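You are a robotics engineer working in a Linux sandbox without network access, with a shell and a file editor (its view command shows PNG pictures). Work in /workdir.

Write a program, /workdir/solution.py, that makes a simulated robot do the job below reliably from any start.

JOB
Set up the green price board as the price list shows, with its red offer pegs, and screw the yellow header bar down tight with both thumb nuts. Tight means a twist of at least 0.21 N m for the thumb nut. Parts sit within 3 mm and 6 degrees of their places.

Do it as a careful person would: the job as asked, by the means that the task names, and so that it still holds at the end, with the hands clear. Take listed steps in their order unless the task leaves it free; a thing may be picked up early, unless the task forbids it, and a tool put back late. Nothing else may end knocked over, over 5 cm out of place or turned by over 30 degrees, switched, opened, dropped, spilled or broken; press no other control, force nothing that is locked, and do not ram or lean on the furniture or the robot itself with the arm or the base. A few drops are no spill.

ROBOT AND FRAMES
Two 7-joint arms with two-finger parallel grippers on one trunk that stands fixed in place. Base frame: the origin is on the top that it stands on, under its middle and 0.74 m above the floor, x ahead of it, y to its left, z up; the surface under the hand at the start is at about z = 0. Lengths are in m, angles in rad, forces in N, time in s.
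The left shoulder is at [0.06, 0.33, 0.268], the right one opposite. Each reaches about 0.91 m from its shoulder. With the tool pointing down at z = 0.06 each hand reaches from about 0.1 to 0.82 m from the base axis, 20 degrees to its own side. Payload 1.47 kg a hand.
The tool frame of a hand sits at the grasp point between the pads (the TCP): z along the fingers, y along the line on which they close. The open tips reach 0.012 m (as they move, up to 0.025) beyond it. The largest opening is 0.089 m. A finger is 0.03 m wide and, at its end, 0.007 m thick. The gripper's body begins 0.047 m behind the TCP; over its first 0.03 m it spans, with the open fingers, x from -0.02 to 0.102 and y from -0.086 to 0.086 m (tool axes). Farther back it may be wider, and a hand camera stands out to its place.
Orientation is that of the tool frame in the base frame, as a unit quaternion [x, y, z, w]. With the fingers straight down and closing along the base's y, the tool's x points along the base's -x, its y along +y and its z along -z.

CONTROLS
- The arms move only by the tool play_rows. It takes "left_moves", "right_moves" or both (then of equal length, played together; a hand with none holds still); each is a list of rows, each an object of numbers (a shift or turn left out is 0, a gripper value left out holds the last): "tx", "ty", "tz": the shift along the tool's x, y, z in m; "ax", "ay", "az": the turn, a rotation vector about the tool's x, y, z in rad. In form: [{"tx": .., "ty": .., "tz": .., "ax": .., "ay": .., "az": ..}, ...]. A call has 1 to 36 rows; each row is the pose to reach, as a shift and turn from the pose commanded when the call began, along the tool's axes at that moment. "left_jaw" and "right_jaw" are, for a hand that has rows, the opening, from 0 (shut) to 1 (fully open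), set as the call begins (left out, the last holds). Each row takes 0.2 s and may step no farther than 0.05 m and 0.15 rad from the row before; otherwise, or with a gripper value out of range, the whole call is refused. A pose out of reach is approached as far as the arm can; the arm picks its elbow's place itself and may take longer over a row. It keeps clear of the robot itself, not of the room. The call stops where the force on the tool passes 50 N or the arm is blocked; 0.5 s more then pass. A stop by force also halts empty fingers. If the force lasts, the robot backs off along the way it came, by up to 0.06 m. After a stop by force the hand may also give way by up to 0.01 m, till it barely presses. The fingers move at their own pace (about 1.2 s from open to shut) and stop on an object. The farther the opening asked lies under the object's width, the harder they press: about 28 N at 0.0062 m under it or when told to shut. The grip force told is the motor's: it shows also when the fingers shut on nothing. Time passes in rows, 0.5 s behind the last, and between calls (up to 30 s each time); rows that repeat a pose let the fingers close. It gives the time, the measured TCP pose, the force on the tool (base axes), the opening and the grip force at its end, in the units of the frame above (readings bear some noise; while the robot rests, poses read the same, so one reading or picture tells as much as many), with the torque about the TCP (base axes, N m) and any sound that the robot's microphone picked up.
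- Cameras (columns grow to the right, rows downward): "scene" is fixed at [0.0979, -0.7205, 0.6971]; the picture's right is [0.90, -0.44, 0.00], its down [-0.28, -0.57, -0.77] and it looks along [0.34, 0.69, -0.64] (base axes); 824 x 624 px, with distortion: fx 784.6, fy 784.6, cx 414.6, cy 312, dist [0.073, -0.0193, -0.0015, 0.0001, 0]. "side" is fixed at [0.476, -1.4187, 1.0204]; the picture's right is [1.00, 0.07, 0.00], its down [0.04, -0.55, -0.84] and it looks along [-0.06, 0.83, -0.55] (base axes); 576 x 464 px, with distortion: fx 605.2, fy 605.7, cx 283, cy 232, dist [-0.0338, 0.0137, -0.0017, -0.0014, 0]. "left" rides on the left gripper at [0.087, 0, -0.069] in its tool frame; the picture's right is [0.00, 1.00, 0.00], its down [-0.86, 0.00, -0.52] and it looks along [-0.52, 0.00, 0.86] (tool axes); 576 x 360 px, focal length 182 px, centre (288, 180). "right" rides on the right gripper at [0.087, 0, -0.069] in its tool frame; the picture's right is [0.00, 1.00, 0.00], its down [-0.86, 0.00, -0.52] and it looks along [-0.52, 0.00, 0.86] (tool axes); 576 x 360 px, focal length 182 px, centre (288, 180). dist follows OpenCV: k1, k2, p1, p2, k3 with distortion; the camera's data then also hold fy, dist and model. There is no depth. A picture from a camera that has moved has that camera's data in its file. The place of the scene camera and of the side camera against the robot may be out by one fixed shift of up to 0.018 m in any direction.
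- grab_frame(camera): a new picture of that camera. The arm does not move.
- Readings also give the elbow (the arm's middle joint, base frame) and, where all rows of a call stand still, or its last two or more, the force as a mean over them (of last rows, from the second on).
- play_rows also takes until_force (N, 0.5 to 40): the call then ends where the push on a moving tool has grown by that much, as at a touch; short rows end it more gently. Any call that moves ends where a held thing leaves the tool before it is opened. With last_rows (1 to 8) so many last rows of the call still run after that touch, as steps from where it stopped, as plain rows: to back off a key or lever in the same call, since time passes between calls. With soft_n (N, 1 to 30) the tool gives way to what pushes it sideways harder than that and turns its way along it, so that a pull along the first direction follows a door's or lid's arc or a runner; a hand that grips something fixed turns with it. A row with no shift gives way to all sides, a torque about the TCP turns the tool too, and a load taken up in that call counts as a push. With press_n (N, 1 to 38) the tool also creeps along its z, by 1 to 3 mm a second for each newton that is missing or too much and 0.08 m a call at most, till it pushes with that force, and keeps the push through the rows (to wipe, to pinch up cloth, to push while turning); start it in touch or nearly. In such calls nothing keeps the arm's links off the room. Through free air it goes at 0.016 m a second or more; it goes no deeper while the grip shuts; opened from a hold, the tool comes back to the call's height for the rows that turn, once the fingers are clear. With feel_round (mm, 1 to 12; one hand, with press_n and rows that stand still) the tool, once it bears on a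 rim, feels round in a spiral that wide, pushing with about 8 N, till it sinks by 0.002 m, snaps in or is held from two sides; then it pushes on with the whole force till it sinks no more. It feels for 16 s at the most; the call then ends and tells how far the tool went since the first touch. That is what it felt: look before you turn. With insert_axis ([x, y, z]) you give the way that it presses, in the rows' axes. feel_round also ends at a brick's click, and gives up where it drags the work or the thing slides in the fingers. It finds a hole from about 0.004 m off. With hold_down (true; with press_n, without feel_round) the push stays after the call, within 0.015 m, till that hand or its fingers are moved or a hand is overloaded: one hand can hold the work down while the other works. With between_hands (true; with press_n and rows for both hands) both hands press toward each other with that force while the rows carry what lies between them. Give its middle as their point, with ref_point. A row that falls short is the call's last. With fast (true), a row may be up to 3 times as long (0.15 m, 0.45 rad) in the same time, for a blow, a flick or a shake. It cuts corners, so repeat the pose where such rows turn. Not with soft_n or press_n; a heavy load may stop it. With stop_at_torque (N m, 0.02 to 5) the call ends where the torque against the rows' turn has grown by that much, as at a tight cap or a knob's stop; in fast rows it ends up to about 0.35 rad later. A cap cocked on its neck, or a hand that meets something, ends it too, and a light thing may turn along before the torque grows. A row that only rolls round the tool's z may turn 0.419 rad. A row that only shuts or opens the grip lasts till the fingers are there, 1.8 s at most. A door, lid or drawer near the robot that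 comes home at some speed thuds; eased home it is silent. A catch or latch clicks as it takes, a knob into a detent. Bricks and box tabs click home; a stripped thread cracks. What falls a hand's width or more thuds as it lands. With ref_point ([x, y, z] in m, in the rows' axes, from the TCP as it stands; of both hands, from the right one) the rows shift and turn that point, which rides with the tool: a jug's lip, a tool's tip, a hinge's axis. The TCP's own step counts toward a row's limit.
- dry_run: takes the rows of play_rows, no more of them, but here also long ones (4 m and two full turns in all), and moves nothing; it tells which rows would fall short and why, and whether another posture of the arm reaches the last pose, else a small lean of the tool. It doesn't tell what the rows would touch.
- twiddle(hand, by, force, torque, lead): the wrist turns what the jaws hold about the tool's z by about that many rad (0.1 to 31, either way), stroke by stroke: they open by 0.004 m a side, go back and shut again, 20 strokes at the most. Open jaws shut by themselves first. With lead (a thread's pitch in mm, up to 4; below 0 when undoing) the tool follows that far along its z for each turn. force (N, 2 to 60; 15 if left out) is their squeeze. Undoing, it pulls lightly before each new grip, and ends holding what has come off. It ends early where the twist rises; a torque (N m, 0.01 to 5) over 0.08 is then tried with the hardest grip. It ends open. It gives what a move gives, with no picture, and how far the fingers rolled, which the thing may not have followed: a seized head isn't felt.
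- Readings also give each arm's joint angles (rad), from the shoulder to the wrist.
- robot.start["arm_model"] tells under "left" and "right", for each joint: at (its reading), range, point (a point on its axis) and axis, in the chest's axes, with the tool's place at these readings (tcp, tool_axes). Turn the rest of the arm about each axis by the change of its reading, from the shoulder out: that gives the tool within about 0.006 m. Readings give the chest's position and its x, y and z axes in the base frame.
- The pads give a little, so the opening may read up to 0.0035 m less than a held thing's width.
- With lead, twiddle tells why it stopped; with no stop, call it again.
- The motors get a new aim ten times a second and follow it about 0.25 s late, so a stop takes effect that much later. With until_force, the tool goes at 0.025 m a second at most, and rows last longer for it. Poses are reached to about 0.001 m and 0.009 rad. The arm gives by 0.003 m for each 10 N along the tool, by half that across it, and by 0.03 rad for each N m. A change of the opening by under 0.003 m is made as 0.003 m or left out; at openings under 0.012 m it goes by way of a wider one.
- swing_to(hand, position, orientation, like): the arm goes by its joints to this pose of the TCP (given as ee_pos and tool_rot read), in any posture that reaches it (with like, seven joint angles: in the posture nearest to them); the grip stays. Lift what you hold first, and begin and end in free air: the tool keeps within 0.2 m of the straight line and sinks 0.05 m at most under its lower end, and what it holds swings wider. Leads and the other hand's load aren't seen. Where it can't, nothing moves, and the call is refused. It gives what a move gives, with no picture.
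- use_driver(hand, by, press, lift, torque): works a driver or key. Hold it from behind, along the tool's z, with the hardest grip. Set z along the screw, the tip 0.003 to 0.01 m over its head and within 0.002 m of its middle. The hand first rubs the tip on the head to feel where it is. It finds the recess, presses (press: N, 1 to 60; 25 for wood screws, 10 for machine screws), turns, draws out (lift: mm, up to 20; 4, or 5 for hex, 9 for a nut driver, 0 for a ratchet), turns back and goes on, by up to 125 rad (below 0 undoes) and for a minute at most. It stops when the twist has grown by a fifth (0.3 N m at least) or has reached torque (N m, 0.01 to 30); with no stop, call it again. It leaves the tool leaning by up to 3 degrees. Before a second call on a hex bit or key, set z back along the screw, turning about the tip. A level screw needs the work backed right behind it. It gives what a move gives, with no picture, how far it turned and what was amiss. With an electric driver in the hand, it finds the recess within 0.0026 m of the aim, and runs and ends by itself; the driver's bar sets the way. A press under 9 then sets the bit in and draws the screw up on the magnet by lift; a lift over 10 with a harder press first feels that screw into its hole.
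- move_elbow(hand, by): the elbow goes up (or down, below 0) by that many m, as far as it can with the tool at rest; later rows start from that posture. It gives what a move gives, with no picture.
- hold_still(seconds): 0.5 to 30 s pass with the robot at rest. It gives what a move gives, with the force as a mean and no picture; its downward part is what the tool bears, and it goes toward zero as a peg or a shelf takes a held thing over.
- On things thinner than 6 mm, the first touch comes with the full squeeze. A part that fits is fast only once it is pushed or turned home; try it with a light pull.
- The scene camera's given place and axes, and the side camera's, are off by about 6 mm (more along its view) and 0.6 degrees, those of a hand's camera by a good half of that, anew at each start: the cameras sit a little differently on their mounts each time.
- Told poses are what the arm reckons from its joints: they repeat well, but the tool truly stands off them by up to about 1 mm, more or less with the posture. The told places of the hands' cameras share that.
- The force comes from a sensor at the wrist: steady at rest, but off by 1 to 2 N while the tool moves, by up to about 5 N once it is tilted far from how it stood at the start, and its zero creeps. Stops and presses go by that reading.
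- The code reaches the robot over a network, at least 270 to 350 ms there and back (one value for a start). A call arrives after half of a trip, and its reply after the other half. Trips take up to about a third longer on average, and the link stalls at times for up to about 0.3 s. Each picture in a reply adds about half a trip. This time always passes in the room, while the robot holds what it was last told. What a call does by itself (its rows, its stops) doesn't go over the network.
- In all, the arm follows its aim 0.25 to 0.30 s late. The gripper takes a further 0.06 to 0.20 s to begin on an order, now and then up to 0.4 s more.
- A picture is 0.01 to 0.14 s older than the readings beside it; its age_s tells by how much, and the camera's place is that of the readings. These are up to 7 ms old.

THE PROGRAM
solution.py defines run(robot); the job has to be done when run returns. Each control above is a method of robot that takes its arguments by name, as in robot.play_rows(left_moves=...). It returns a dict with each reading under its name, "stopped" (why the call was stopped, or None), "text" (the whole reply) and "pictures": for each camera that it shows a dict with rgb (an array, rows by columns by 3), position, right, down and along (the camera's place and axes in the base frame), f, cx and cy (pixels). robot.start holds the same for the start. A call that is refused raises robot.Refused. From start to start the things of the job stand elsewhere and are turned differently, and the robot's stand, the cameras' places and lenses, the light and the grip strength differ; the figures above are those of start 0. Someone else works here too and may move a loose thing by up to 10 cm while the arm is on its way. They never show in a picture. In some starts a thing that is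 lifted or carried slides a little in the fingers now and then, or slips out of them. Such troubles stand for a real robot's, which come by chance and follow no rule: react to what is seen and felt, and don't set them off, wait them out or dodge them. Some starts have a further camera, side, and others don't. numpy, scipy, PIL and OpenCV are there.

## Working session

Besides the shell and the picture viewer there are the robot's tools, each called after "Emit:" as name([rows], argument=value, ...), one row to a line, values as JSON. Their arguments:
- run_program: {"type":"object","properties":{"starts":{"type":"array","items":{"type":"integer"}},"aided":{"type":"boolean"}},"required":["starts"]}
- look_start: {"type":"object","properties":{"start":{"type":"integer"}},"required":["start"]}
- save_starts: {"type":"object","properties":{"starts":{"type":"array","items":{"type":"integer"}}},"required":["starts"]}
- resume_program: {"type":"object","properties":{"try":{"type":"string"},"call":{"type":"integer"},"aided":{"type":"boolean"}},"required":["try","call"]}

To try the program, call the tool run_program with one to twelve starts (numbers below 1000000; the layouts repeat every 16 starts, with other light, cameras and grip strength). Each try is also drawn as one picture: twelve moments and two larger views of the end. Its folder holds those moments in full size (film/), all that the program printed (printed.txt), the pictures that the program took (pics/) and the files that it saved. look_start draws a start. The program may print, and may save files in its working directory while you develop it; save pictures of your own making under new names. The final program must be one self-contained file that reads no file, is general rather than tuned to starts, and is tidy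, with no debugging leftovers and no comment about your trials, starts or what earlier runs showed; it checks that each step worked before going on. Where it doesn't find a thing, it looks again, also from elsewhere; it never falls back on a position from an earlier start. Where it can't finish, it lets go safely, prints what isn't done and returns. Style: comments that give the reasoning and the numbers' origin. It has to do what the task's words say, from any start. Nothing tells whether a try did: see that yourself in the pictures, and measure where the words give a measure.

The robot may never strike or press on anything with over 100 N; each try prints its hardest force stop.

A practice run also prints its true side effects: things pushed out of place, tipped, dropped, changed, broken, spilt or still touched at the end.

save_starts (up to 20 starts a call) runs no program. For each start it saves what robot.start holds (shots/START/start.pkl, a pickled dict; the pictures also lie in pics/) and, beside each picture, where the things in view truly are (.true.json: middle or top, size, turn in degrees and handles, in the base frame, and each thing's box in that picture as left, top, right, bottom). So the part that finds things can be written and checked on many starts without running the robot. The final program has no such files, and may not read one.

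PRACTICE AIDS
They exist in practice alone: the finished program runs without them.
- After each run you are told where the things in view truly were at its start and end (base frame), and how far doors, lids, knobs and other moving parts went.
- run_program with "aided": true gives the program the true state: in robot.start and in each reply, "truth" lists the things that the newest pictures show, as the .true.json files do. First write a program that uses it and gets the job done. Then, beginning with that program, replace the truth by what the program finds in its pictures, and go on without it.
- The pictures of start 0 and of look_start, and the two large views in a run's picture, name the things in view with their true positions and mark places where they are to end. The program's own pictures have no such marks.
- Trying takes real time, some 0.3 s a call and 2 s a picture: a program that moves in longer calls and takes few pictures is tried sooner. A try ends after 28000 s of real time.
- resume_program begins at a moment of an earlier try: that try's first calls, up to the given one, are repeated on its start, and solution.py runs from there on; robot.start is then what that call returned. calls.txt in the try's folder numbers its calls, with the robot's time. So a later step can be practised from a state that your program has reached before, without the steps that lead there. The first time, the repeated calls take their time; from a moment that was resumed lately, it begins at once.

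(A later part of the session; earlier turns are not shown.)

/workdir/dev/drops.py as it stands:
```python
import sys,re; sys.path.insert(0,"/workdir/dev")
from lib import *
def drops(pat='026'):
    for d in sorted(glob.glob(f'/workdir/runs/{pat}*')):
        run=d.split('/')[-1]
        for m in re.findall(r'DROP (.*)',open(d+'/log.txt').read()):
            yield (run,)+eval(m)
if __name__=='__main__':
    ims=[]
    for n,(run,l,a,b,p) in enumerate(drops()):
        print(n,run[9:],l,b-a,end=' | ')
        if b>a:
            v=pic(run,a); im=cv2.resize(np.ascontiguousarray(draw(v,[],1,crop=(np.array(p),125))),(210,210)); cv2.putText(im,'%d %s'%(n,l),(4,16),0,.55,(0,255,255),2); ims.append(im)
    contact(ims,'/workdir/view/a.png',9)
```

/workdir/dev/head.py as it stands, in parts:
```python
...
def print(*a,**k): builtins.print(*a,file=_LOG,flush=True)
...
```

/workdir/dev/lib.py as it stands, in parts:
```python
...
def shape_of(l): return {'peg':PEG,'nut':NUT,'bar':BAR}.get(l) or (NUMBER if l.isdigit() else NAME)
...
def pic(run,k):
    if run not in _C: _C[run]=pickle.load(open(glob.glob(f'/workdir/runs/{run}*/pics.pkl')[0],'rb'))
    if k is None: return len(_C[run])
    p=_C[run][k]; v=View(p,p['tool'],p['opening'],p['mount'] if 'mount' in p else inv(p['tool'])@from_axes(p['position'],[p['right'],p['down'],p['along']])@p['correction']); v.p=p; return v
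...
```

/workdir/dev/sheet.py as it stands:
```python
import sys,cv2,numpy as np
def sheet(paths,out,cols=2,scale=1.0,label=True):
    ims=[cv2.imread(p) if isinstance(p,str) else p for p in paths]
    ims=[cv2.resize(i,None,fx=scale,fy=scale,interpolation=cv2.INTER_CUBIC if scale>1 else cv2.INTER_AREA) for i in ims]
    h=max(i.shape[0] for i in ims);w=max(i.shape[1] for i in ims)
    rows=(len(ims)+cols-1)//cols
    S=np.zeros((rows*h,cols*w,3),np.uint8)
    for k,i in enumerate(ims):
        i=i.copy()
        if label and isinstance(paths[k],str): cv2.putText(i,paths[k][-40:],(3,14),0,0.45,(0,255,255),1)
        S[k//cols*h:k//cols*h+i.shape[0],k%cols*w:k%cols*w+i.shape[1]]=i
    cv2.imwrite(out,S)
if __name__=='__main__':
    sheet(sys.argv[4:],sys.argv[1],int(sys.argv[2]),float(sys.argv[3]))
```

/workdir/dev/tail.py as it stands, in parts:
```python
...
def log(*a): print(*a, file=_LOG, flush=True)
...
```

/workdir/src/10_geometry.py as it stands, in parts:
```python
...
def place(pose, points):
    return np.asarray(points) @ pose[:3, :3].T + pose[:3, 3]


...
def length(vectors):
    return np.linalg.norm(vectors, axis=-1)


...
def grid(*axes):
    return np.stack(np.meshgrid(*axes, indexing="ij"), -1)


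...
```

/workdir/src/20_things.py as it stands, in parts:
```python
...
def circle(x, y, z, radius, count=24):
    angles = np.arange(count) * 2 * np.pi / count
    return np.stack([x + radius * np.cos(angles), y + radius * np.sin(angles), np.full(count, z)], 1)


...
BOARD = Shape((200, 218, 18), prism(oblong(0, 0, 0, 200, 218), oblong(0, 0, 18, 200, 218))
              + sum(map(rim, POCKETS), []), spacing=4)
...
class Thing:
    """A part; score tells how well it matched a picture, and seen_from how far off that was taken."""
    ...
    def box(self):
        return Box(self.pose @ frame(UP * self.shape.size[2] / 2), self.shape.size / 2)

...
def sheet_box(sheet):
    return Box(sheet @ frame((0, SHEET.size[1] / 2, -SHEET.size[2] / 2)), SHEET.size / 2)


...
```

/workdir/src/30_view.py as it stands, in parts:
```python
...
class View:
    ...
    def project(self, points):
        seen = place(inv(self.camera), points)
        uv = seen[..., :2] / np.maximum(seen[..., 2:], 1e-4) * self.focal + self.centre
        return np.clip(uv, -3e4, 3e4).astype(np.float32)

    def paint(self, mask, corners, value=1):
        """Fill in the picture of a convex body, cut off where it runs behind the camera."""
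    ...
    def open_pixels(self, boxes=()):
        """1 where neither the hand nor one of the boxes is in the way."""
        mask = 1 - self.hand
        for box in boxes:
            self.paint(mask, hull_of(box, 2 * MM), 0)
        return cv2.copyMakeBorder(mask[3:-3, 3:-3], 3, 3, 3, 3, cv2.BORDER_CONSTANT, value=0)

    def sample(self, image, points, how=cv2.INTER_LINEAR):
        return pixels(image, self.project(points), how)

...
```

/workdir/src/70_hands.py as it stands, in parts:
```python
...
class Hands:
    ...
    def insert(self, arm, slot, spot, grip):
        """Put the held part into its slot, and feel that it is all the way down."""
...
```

View /workdir/view/a.png

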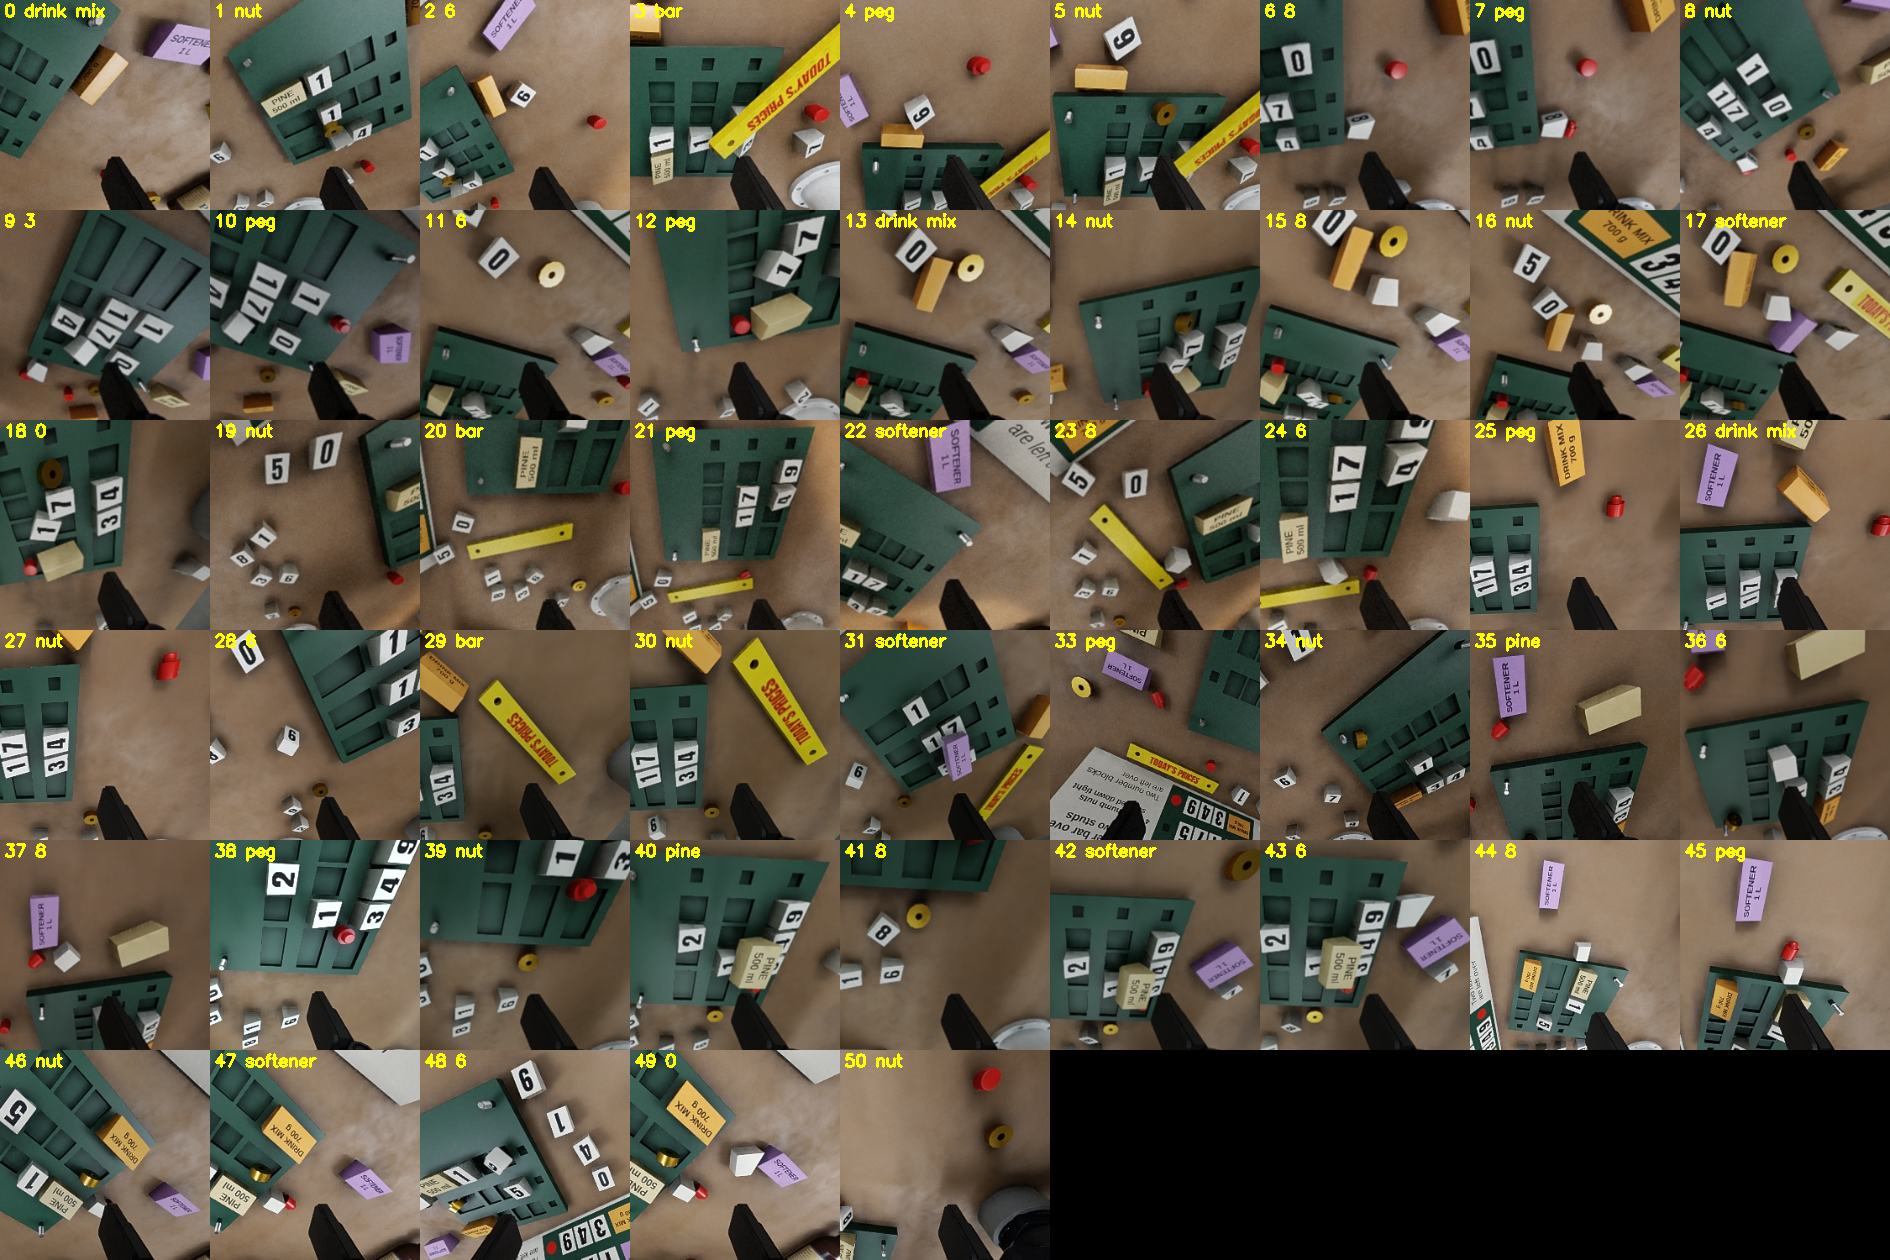

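```bash
cd /workdir && for r in runs/026*; do grep -B4 "TROUBLE" $r/log.txt | grep -v "^--" | grep "TROUBLE\|stopped\|no route\|dry run\|grip \|plan" | cut -c1-170 | sed "s/^/${r:14} /" ; done | head -50; grep -h "SLID" -B1 runs/026*/log.txt | grep "in hand"; grep -h "press" runs/026*/log.txt | awk '{print $4}' | tr -d , | sort -n | tr '\n' ' '; grep -hc "feel" runs/026*/log.txt | tr '\n' ' '
```

```text
19 plan 1 left [332.8, 167.2, 0.0, -81.0] grip [0.0, 0.0, 35.2, 180.0] -1.00 to [-12.0, -30.0, 11.0, -0.0] 1.5 t 245.1 
19   grip 0.03 [-0.1, -0.1, -0.0, 0.0]
19   stopped stopped in row 7 (left hand): the held thing left the tool; the commanded pose is now the measured one
19 TROUBLE the 1 slipped out of the fingers
19 TROUBLE the left arm did not get through: None
19   grip 0.0276 [-0.4, 0.2, -0.0, 0.0]
19   stopped stopped in row 5 (left hand): the held thing left the tool; the commanded pose is now the measured one
19 TROUBLE the nut slipped out of the fingers
20 plan 4 right [363.1, 202.5, 0.0, -91.9] grip [0.0, 0.0, 35.2, -0.0] -1.00 to [19.0, -82.0, 11.0, -0.0] 5.9 t 314.8 
20   grip 0.03 [0.0, 0.1, -0.3, 0.0]
20   stopped stopped in row 9 (right hand): the held thing left the tool; the commanded pose is now the measured one
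20 TROUBLE the 4 slipped out of the fingers
22   grip 0.0299 [-0.2, 0.3, -0.1, 0.0]
22 TROUBLE the fingers do not fit round the 8
25   dry run right hand would fall short: row 2, 3, 4, 5 (row 2: the arm would meet the other arm; short by 0.048 m and 0.0 rad; another posture of the arm reaches the last 
25   dry run right hand would fall short: row 2, 3, 4 (row 2: the arm would meet the other arm; short by 0.059 m and 0.0 rad; another posture of the arm reaches the last pos
25   dry run right hand would fall short: row 1, 2, 3, 4, 5, 6 (row 1: the arm would meet the other arm; short by 0.007 m and 0.0 rad; another posture of the arm reaches the
25   no route right [194.0, 174.0, 108.8, -79.8] [280.0, -500.0, 350.0, 45.0]
25 TROUBLE the right arm found no way out
25   dry run right hand would fall short: row 1, 2, 3, 4, 5, 6, 7 (row 1: the arm would meet the other arm; short by 0.034 m and 0.0 rad; another posture of the arm reaches 
25   dry run right hand would fall short: row 1, 2, 3 (row 1: the arm would meet the other arm; short by 0.029 m and 0.0 rad; another posture of the arm reaches the last pos
25   dry run right hand would fall short: row 1, 2, 3, 4, 5 (row 1: the arm would meet the other arm; short by 0.034 m and 0.0 rad; another posture of the arm reaches the la
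25   no route right [193.8, 174.1, 134.0, -79.9] [280.0, -500.0, 350.0, 45.0]
25 TROUBLE the right arm found no way out
25   dry run right hand would fall short: row 1, 2, 3, 4, 5, 6, 7 (row 1: the arm would meet the other arm; short by 0.034 m and 0.0 rad; another posture of the arm reaches 
25   dry run right hand would fall short: row 1, 2, 3 (row 1: the arm would meet the other arm; short by 0.029 m and 0.0 rad; another posture of the arm reaches the last pos
25   dry run right hand would fall short: row 1, 2, 3, 4, 5 (row 1: the arm would meet the other arm; short by 0.034 m and 0.0 rad; another posture of the arm reaches the la
25   no route right [193.8, 174.1, 134.0, -79.9] [280.0, -500.0, 350.0, 45.0]
25 TROUBLE the right arm found no way out
27 plan 4 left [353.0, 287.8, 0.0, -85.5] grip [0.0, 0.0, 35.2, -0.0] -1.00 to [19.0, -82.0, 11.0, -0.0] 7.5 t 243.1 
27   grip False [-0.5, 0.7, -12.5, -0.1]
27 TROUBLE the fingers did not close on the 4
27   grip 0.0 [0.4, -0.0, -0.1, 0.2]
27 TROUBLE the fingers did not close on the nut
  in hand [1.5 0.6 0. ] 0.66 free [-0.9 -0.2  3.2] [ 0.1 -0.9  0. ] 0.96
  in hand [1.6 0.3 0. ] 0.65 free [-0.8  0.3  3.4] [ 0.1 -0.8  0. ] 0.98
-38.7 -5.2 -0.4 -0.3 -0.2 -0.2 -0.2 -0.1 -0.1 -0.1 -0.1 -0.1 -0.1 -0.1 -0.1 -0.1 -0.1 -0.1 -0.0 0.0 0.0 0.1 0.1 0.1 0.1 0.1 0.1 0.1 0.1 0.1 0.2 0.2 0.3 0.3 0.4 0.5 0 1 2 0 0 0 0 0 
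```

```bash
cd /workdir && cat > dev/t_fg.py <<'E'
import sys; sys.path.insert(0,"/workdir/dev")
from drops import *
D=list(drops()); ims=[]
for n in map(int,sys.argv[1:]):
    run,l,a,b,p=D[n]; v=pic(run,a+1); B=v.p['board']
    logs=np.log(cv2.GaussianBlur(v.rgb,(0,0),0.8)+6); hue=logs[...,:2]-logs[...,1:]; mask=v.open_pixels([sheet_box(v.p['sheet']),Thing('',BOARD,B).box()])
    rings=place(B,np.vstack([circle(0,0,0,r,60) for r in (0.16,0.2,0.25)])); rings=rings[v.sample(mask,rings,0)>0]
    t=np.median(v.sample(hue,rings),0); d=hue-t; print(n,l,t,len(rings))
    vis=np.dstack([128+d[...,1]*300,128+0*d[...,0],128+d[...,0]*300]).clip(0,255).astype(np.uint8)
    fg=(np.abs(d)>(0.12,0.16)).any(2)&(v.green<0)
    for im in (cv2.cvtColor(v.rgb.astype(np.uint8),cv2.COLOR_RGB2BGR),vis,np.dstack([np.uint8(fg*255)]*3)):
        ims.append(cv2.resize(np.ascontiguousarray(im[:230,90:490]),(300,172)))
contact(ims,'/workdir/view/a.png',6)
E
python dev/t_fg.py 0 5 9 13 19 22 26 30 35 40 46 48
```

```text
0 drink mix [0.18 0.2 ] 73
5 nut [0.18 0.22] 121
9 3 [0.2  0.22] 88
13 drink mix [0.21 0.25] 128
19 nut [0.22 0.25] 103
22 softener [0.23 0.29] 86
26 drink mix [0.21 0.22] 109
30 nut [0.2  0.29] 98
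35 pine [0.22 0.24] 137
40 pine [0.19 0.25] 107
46 nut [0.16 0.18] 77
48 6 [0.16 0.18] 109
```

View /workdir/view/a.png

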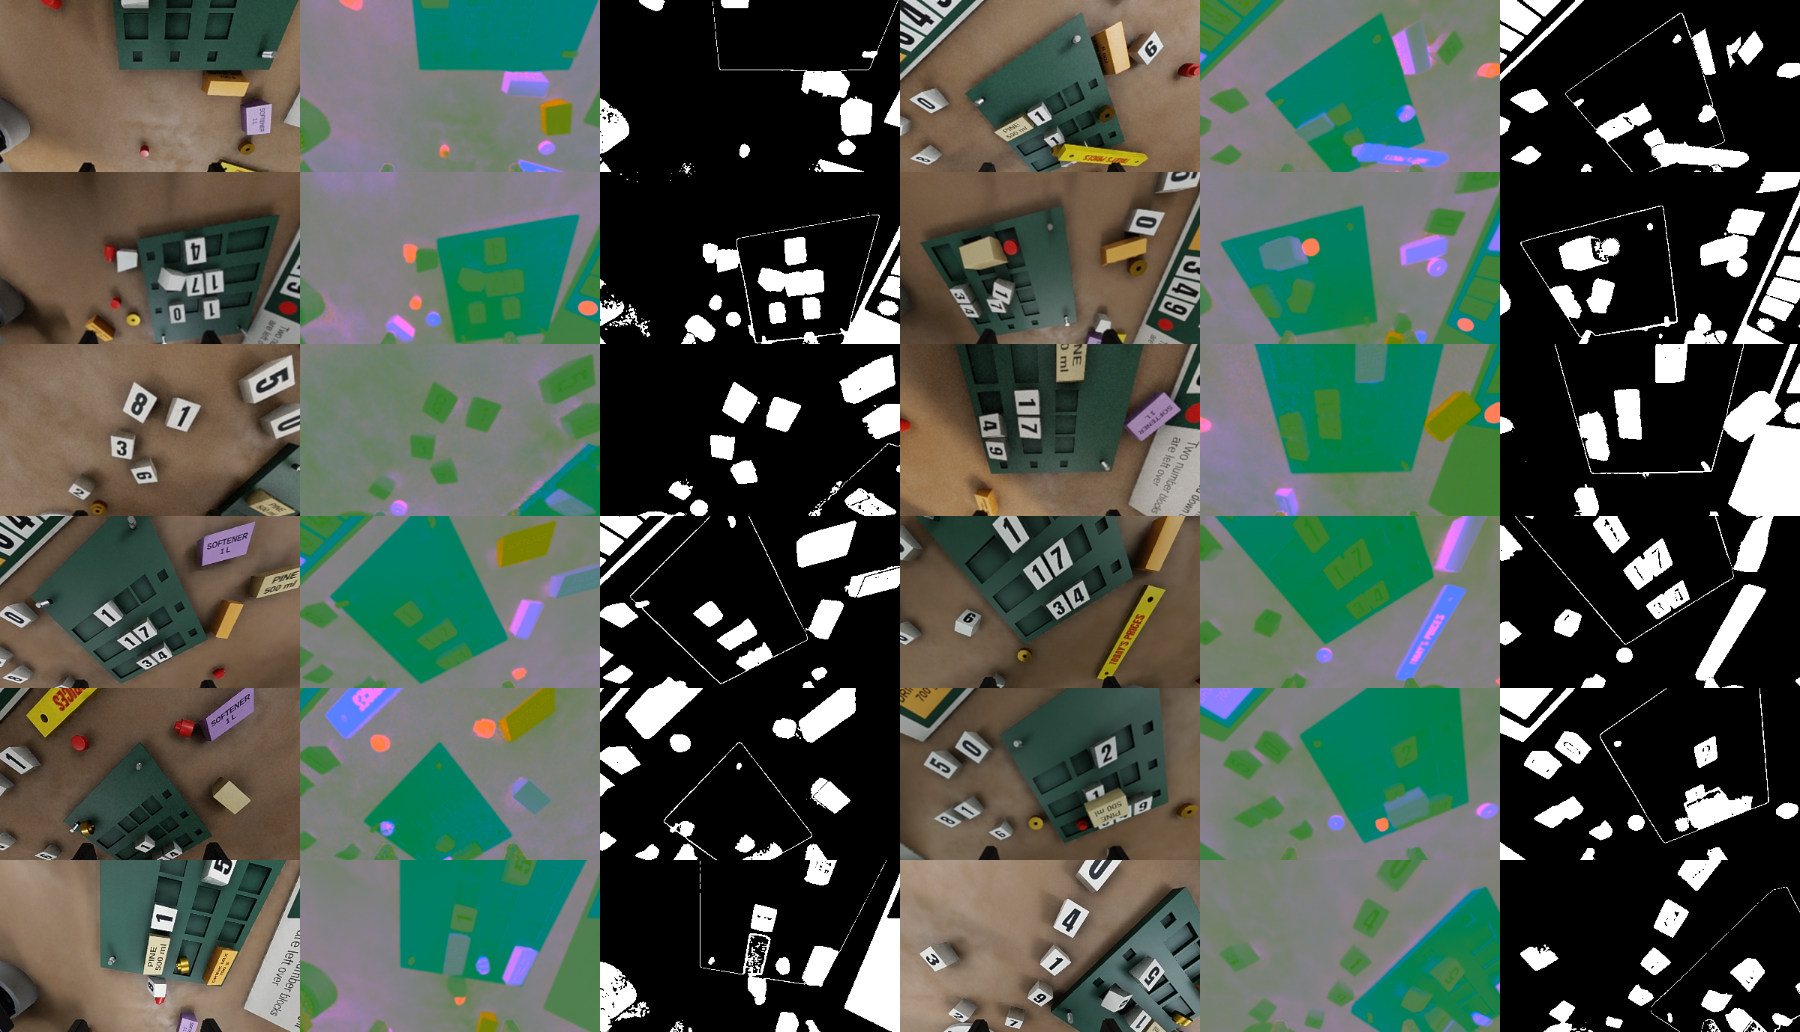

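```bash
cd /workdir && cat > dev/t_hue.py <<'E'
import sys; sys.path.insert(0,"/workdir/dev")
from lib import *
from collections import defaultdict
H=defaultdict(list)
for d in sorted(glob.glob('/workdir/runs/026*'))+sorted(glob.glob('/workdir/runs/025_start2*')):
    run=d.split('/')[-1]; n=pic(run,None)
    for k in range(17,min(n,32)):
        v=pic(run,k); p=v.p; B=p['board']
        logs=np.log(cv2.GaussianBlur(v.rgb,(0,0),0.8)+6); hue=logs[...,:2]-logs[...,1:]; mask=v.open_pixels([sheet_box(p['sheet'])]); m2=mask*v.open_pixels([Thing('',BOARD,B).box()])
        rings=place(B,np.vstack([circle(0,0,0,r,60) for r in (0.16,0.2,0.25)])); rings=rings[v.sample(m2,rings,0)>0]
        if len(rings)<30: continue
        t=np.median(v.sample(hue,rings),0); H['table'].append((t,np.zeros(2)))
        for l,T in p['loose']+[('board',B)]:
            sh=BOARD if l=='board' else shape_of(l)
            if length(T[:3,3]-v.eye)>0.3: continue
            m=np.zeros(mask.shape,np.uint8); v.paint(m,place(T,sh.points)); m=cv2.erode(m,np.ones((5,5),np.uint8))*mask
            if m.sum()<60: continue
            H['digit' if l.isdigit() else l].append((np.median(hue[m>0],0),np.median(hue[m>0],0)-t))
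for l,h in H.items():
    h=np.array(h); print('%-10s %3d abs'%(l,len(h)),*np.percentile(h[:,0],(5,50,95),axis=0).T,' rel',*np.percentile(h[:,1],(5,50,95),axis=0).T)
E
python dev/t_hue.py
```

```text
table      145 abs [0.14 0.2  0.23] [0.17 0.22 0.26]  rel [0. 0. 0.] [0. 0. 0.]
digit      331 abs [-0.06 -0.    0.05] [-0.02  0.02  0.1 ]  rel [-0.22 -0.19 -0.13] [-0.25 -0.2  -0.11]
peg         57 abs [0.88 1.58 1.75] [0.01 0.16 0.35]  rel [0.68 1.38 1.54] [-0.21 -0.08  0.06]
board      120 abs [-0.57 -0.45 -0.36] [0.07 0.14 0.19]  rel [-0.73 -0.64 -0.54] [-0.13 -0.09 -0.04]
drink mix   35 abs [0.2  0.29 0.63] [0.63 0.77 1.04]  rel [0.01 0.1  0.43] [0.38 0.54 0.84]
softener    44 abs [0.11 0.18 0.37] [-0.36 -0.3  -0.22]  rel [-0.05 -0.01  0.18] [-0.59 -0.51 -0.41]
nut         23 abs [0.19 0.26 0.37] [0.81 1.34 1.45]  rel [0.01 0.07 0.16] [0.55 1.12 1.2 ]
pine        24 abs [-0.    0.04  0.17] [0.18 0.22 0.33]  rel [-0.16 -0.14 -0.03] [-0.03  0.02  0.1 ]
bar          7 abs [0.05 0.23 0.24] [1.01 1.75 1.91]  rel [-0.12 -0.    0.04] [0.8  1.5  1.65]
```

```bash
cd /workdir && cat > dev/t_zoom.py <<'E'
import sys; sys.path.insert(0,"/workdir/dev")
from drops import *
D=list(drops()); ims=[]
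for n,ch in ((46,'y'),(34,'y'),(5,'y'),(25,'r'),(38,'r')):
    run,l,a,b,p=D[n]
    for k in range(a,b):
        v=pic(run,k); m=cv2.GaussianBlur((v.red if ch=='r' else v.yellow*(v.red<0.35))*v.open_pixels([sheet_box(v.p['sheet'])]),(0,0),5)
        g=grid(np.arange(360),np.arange(576))[...,::-1]; m=m*np.exp(-(length(g-v.project(np.array(p)))/130)**2)
        y,x=np.unravel_index(m.argmax(),m.shape); im=cv2.copyMakeBorder(cv2.cvtColor(v.rgb.astype(np.uint8),cv2.COLOR_RGB2BGR),26,26,26,26,0)[y:y+52,x:x+52]
        ims.append(cv2.resize(im,(234,234),interpolation=cv2.INTER_CUBIC))
contact(ims,'/workdir/view/a.png',7)
E
python dev/t_zoom.py
```

```text
(no output)
```

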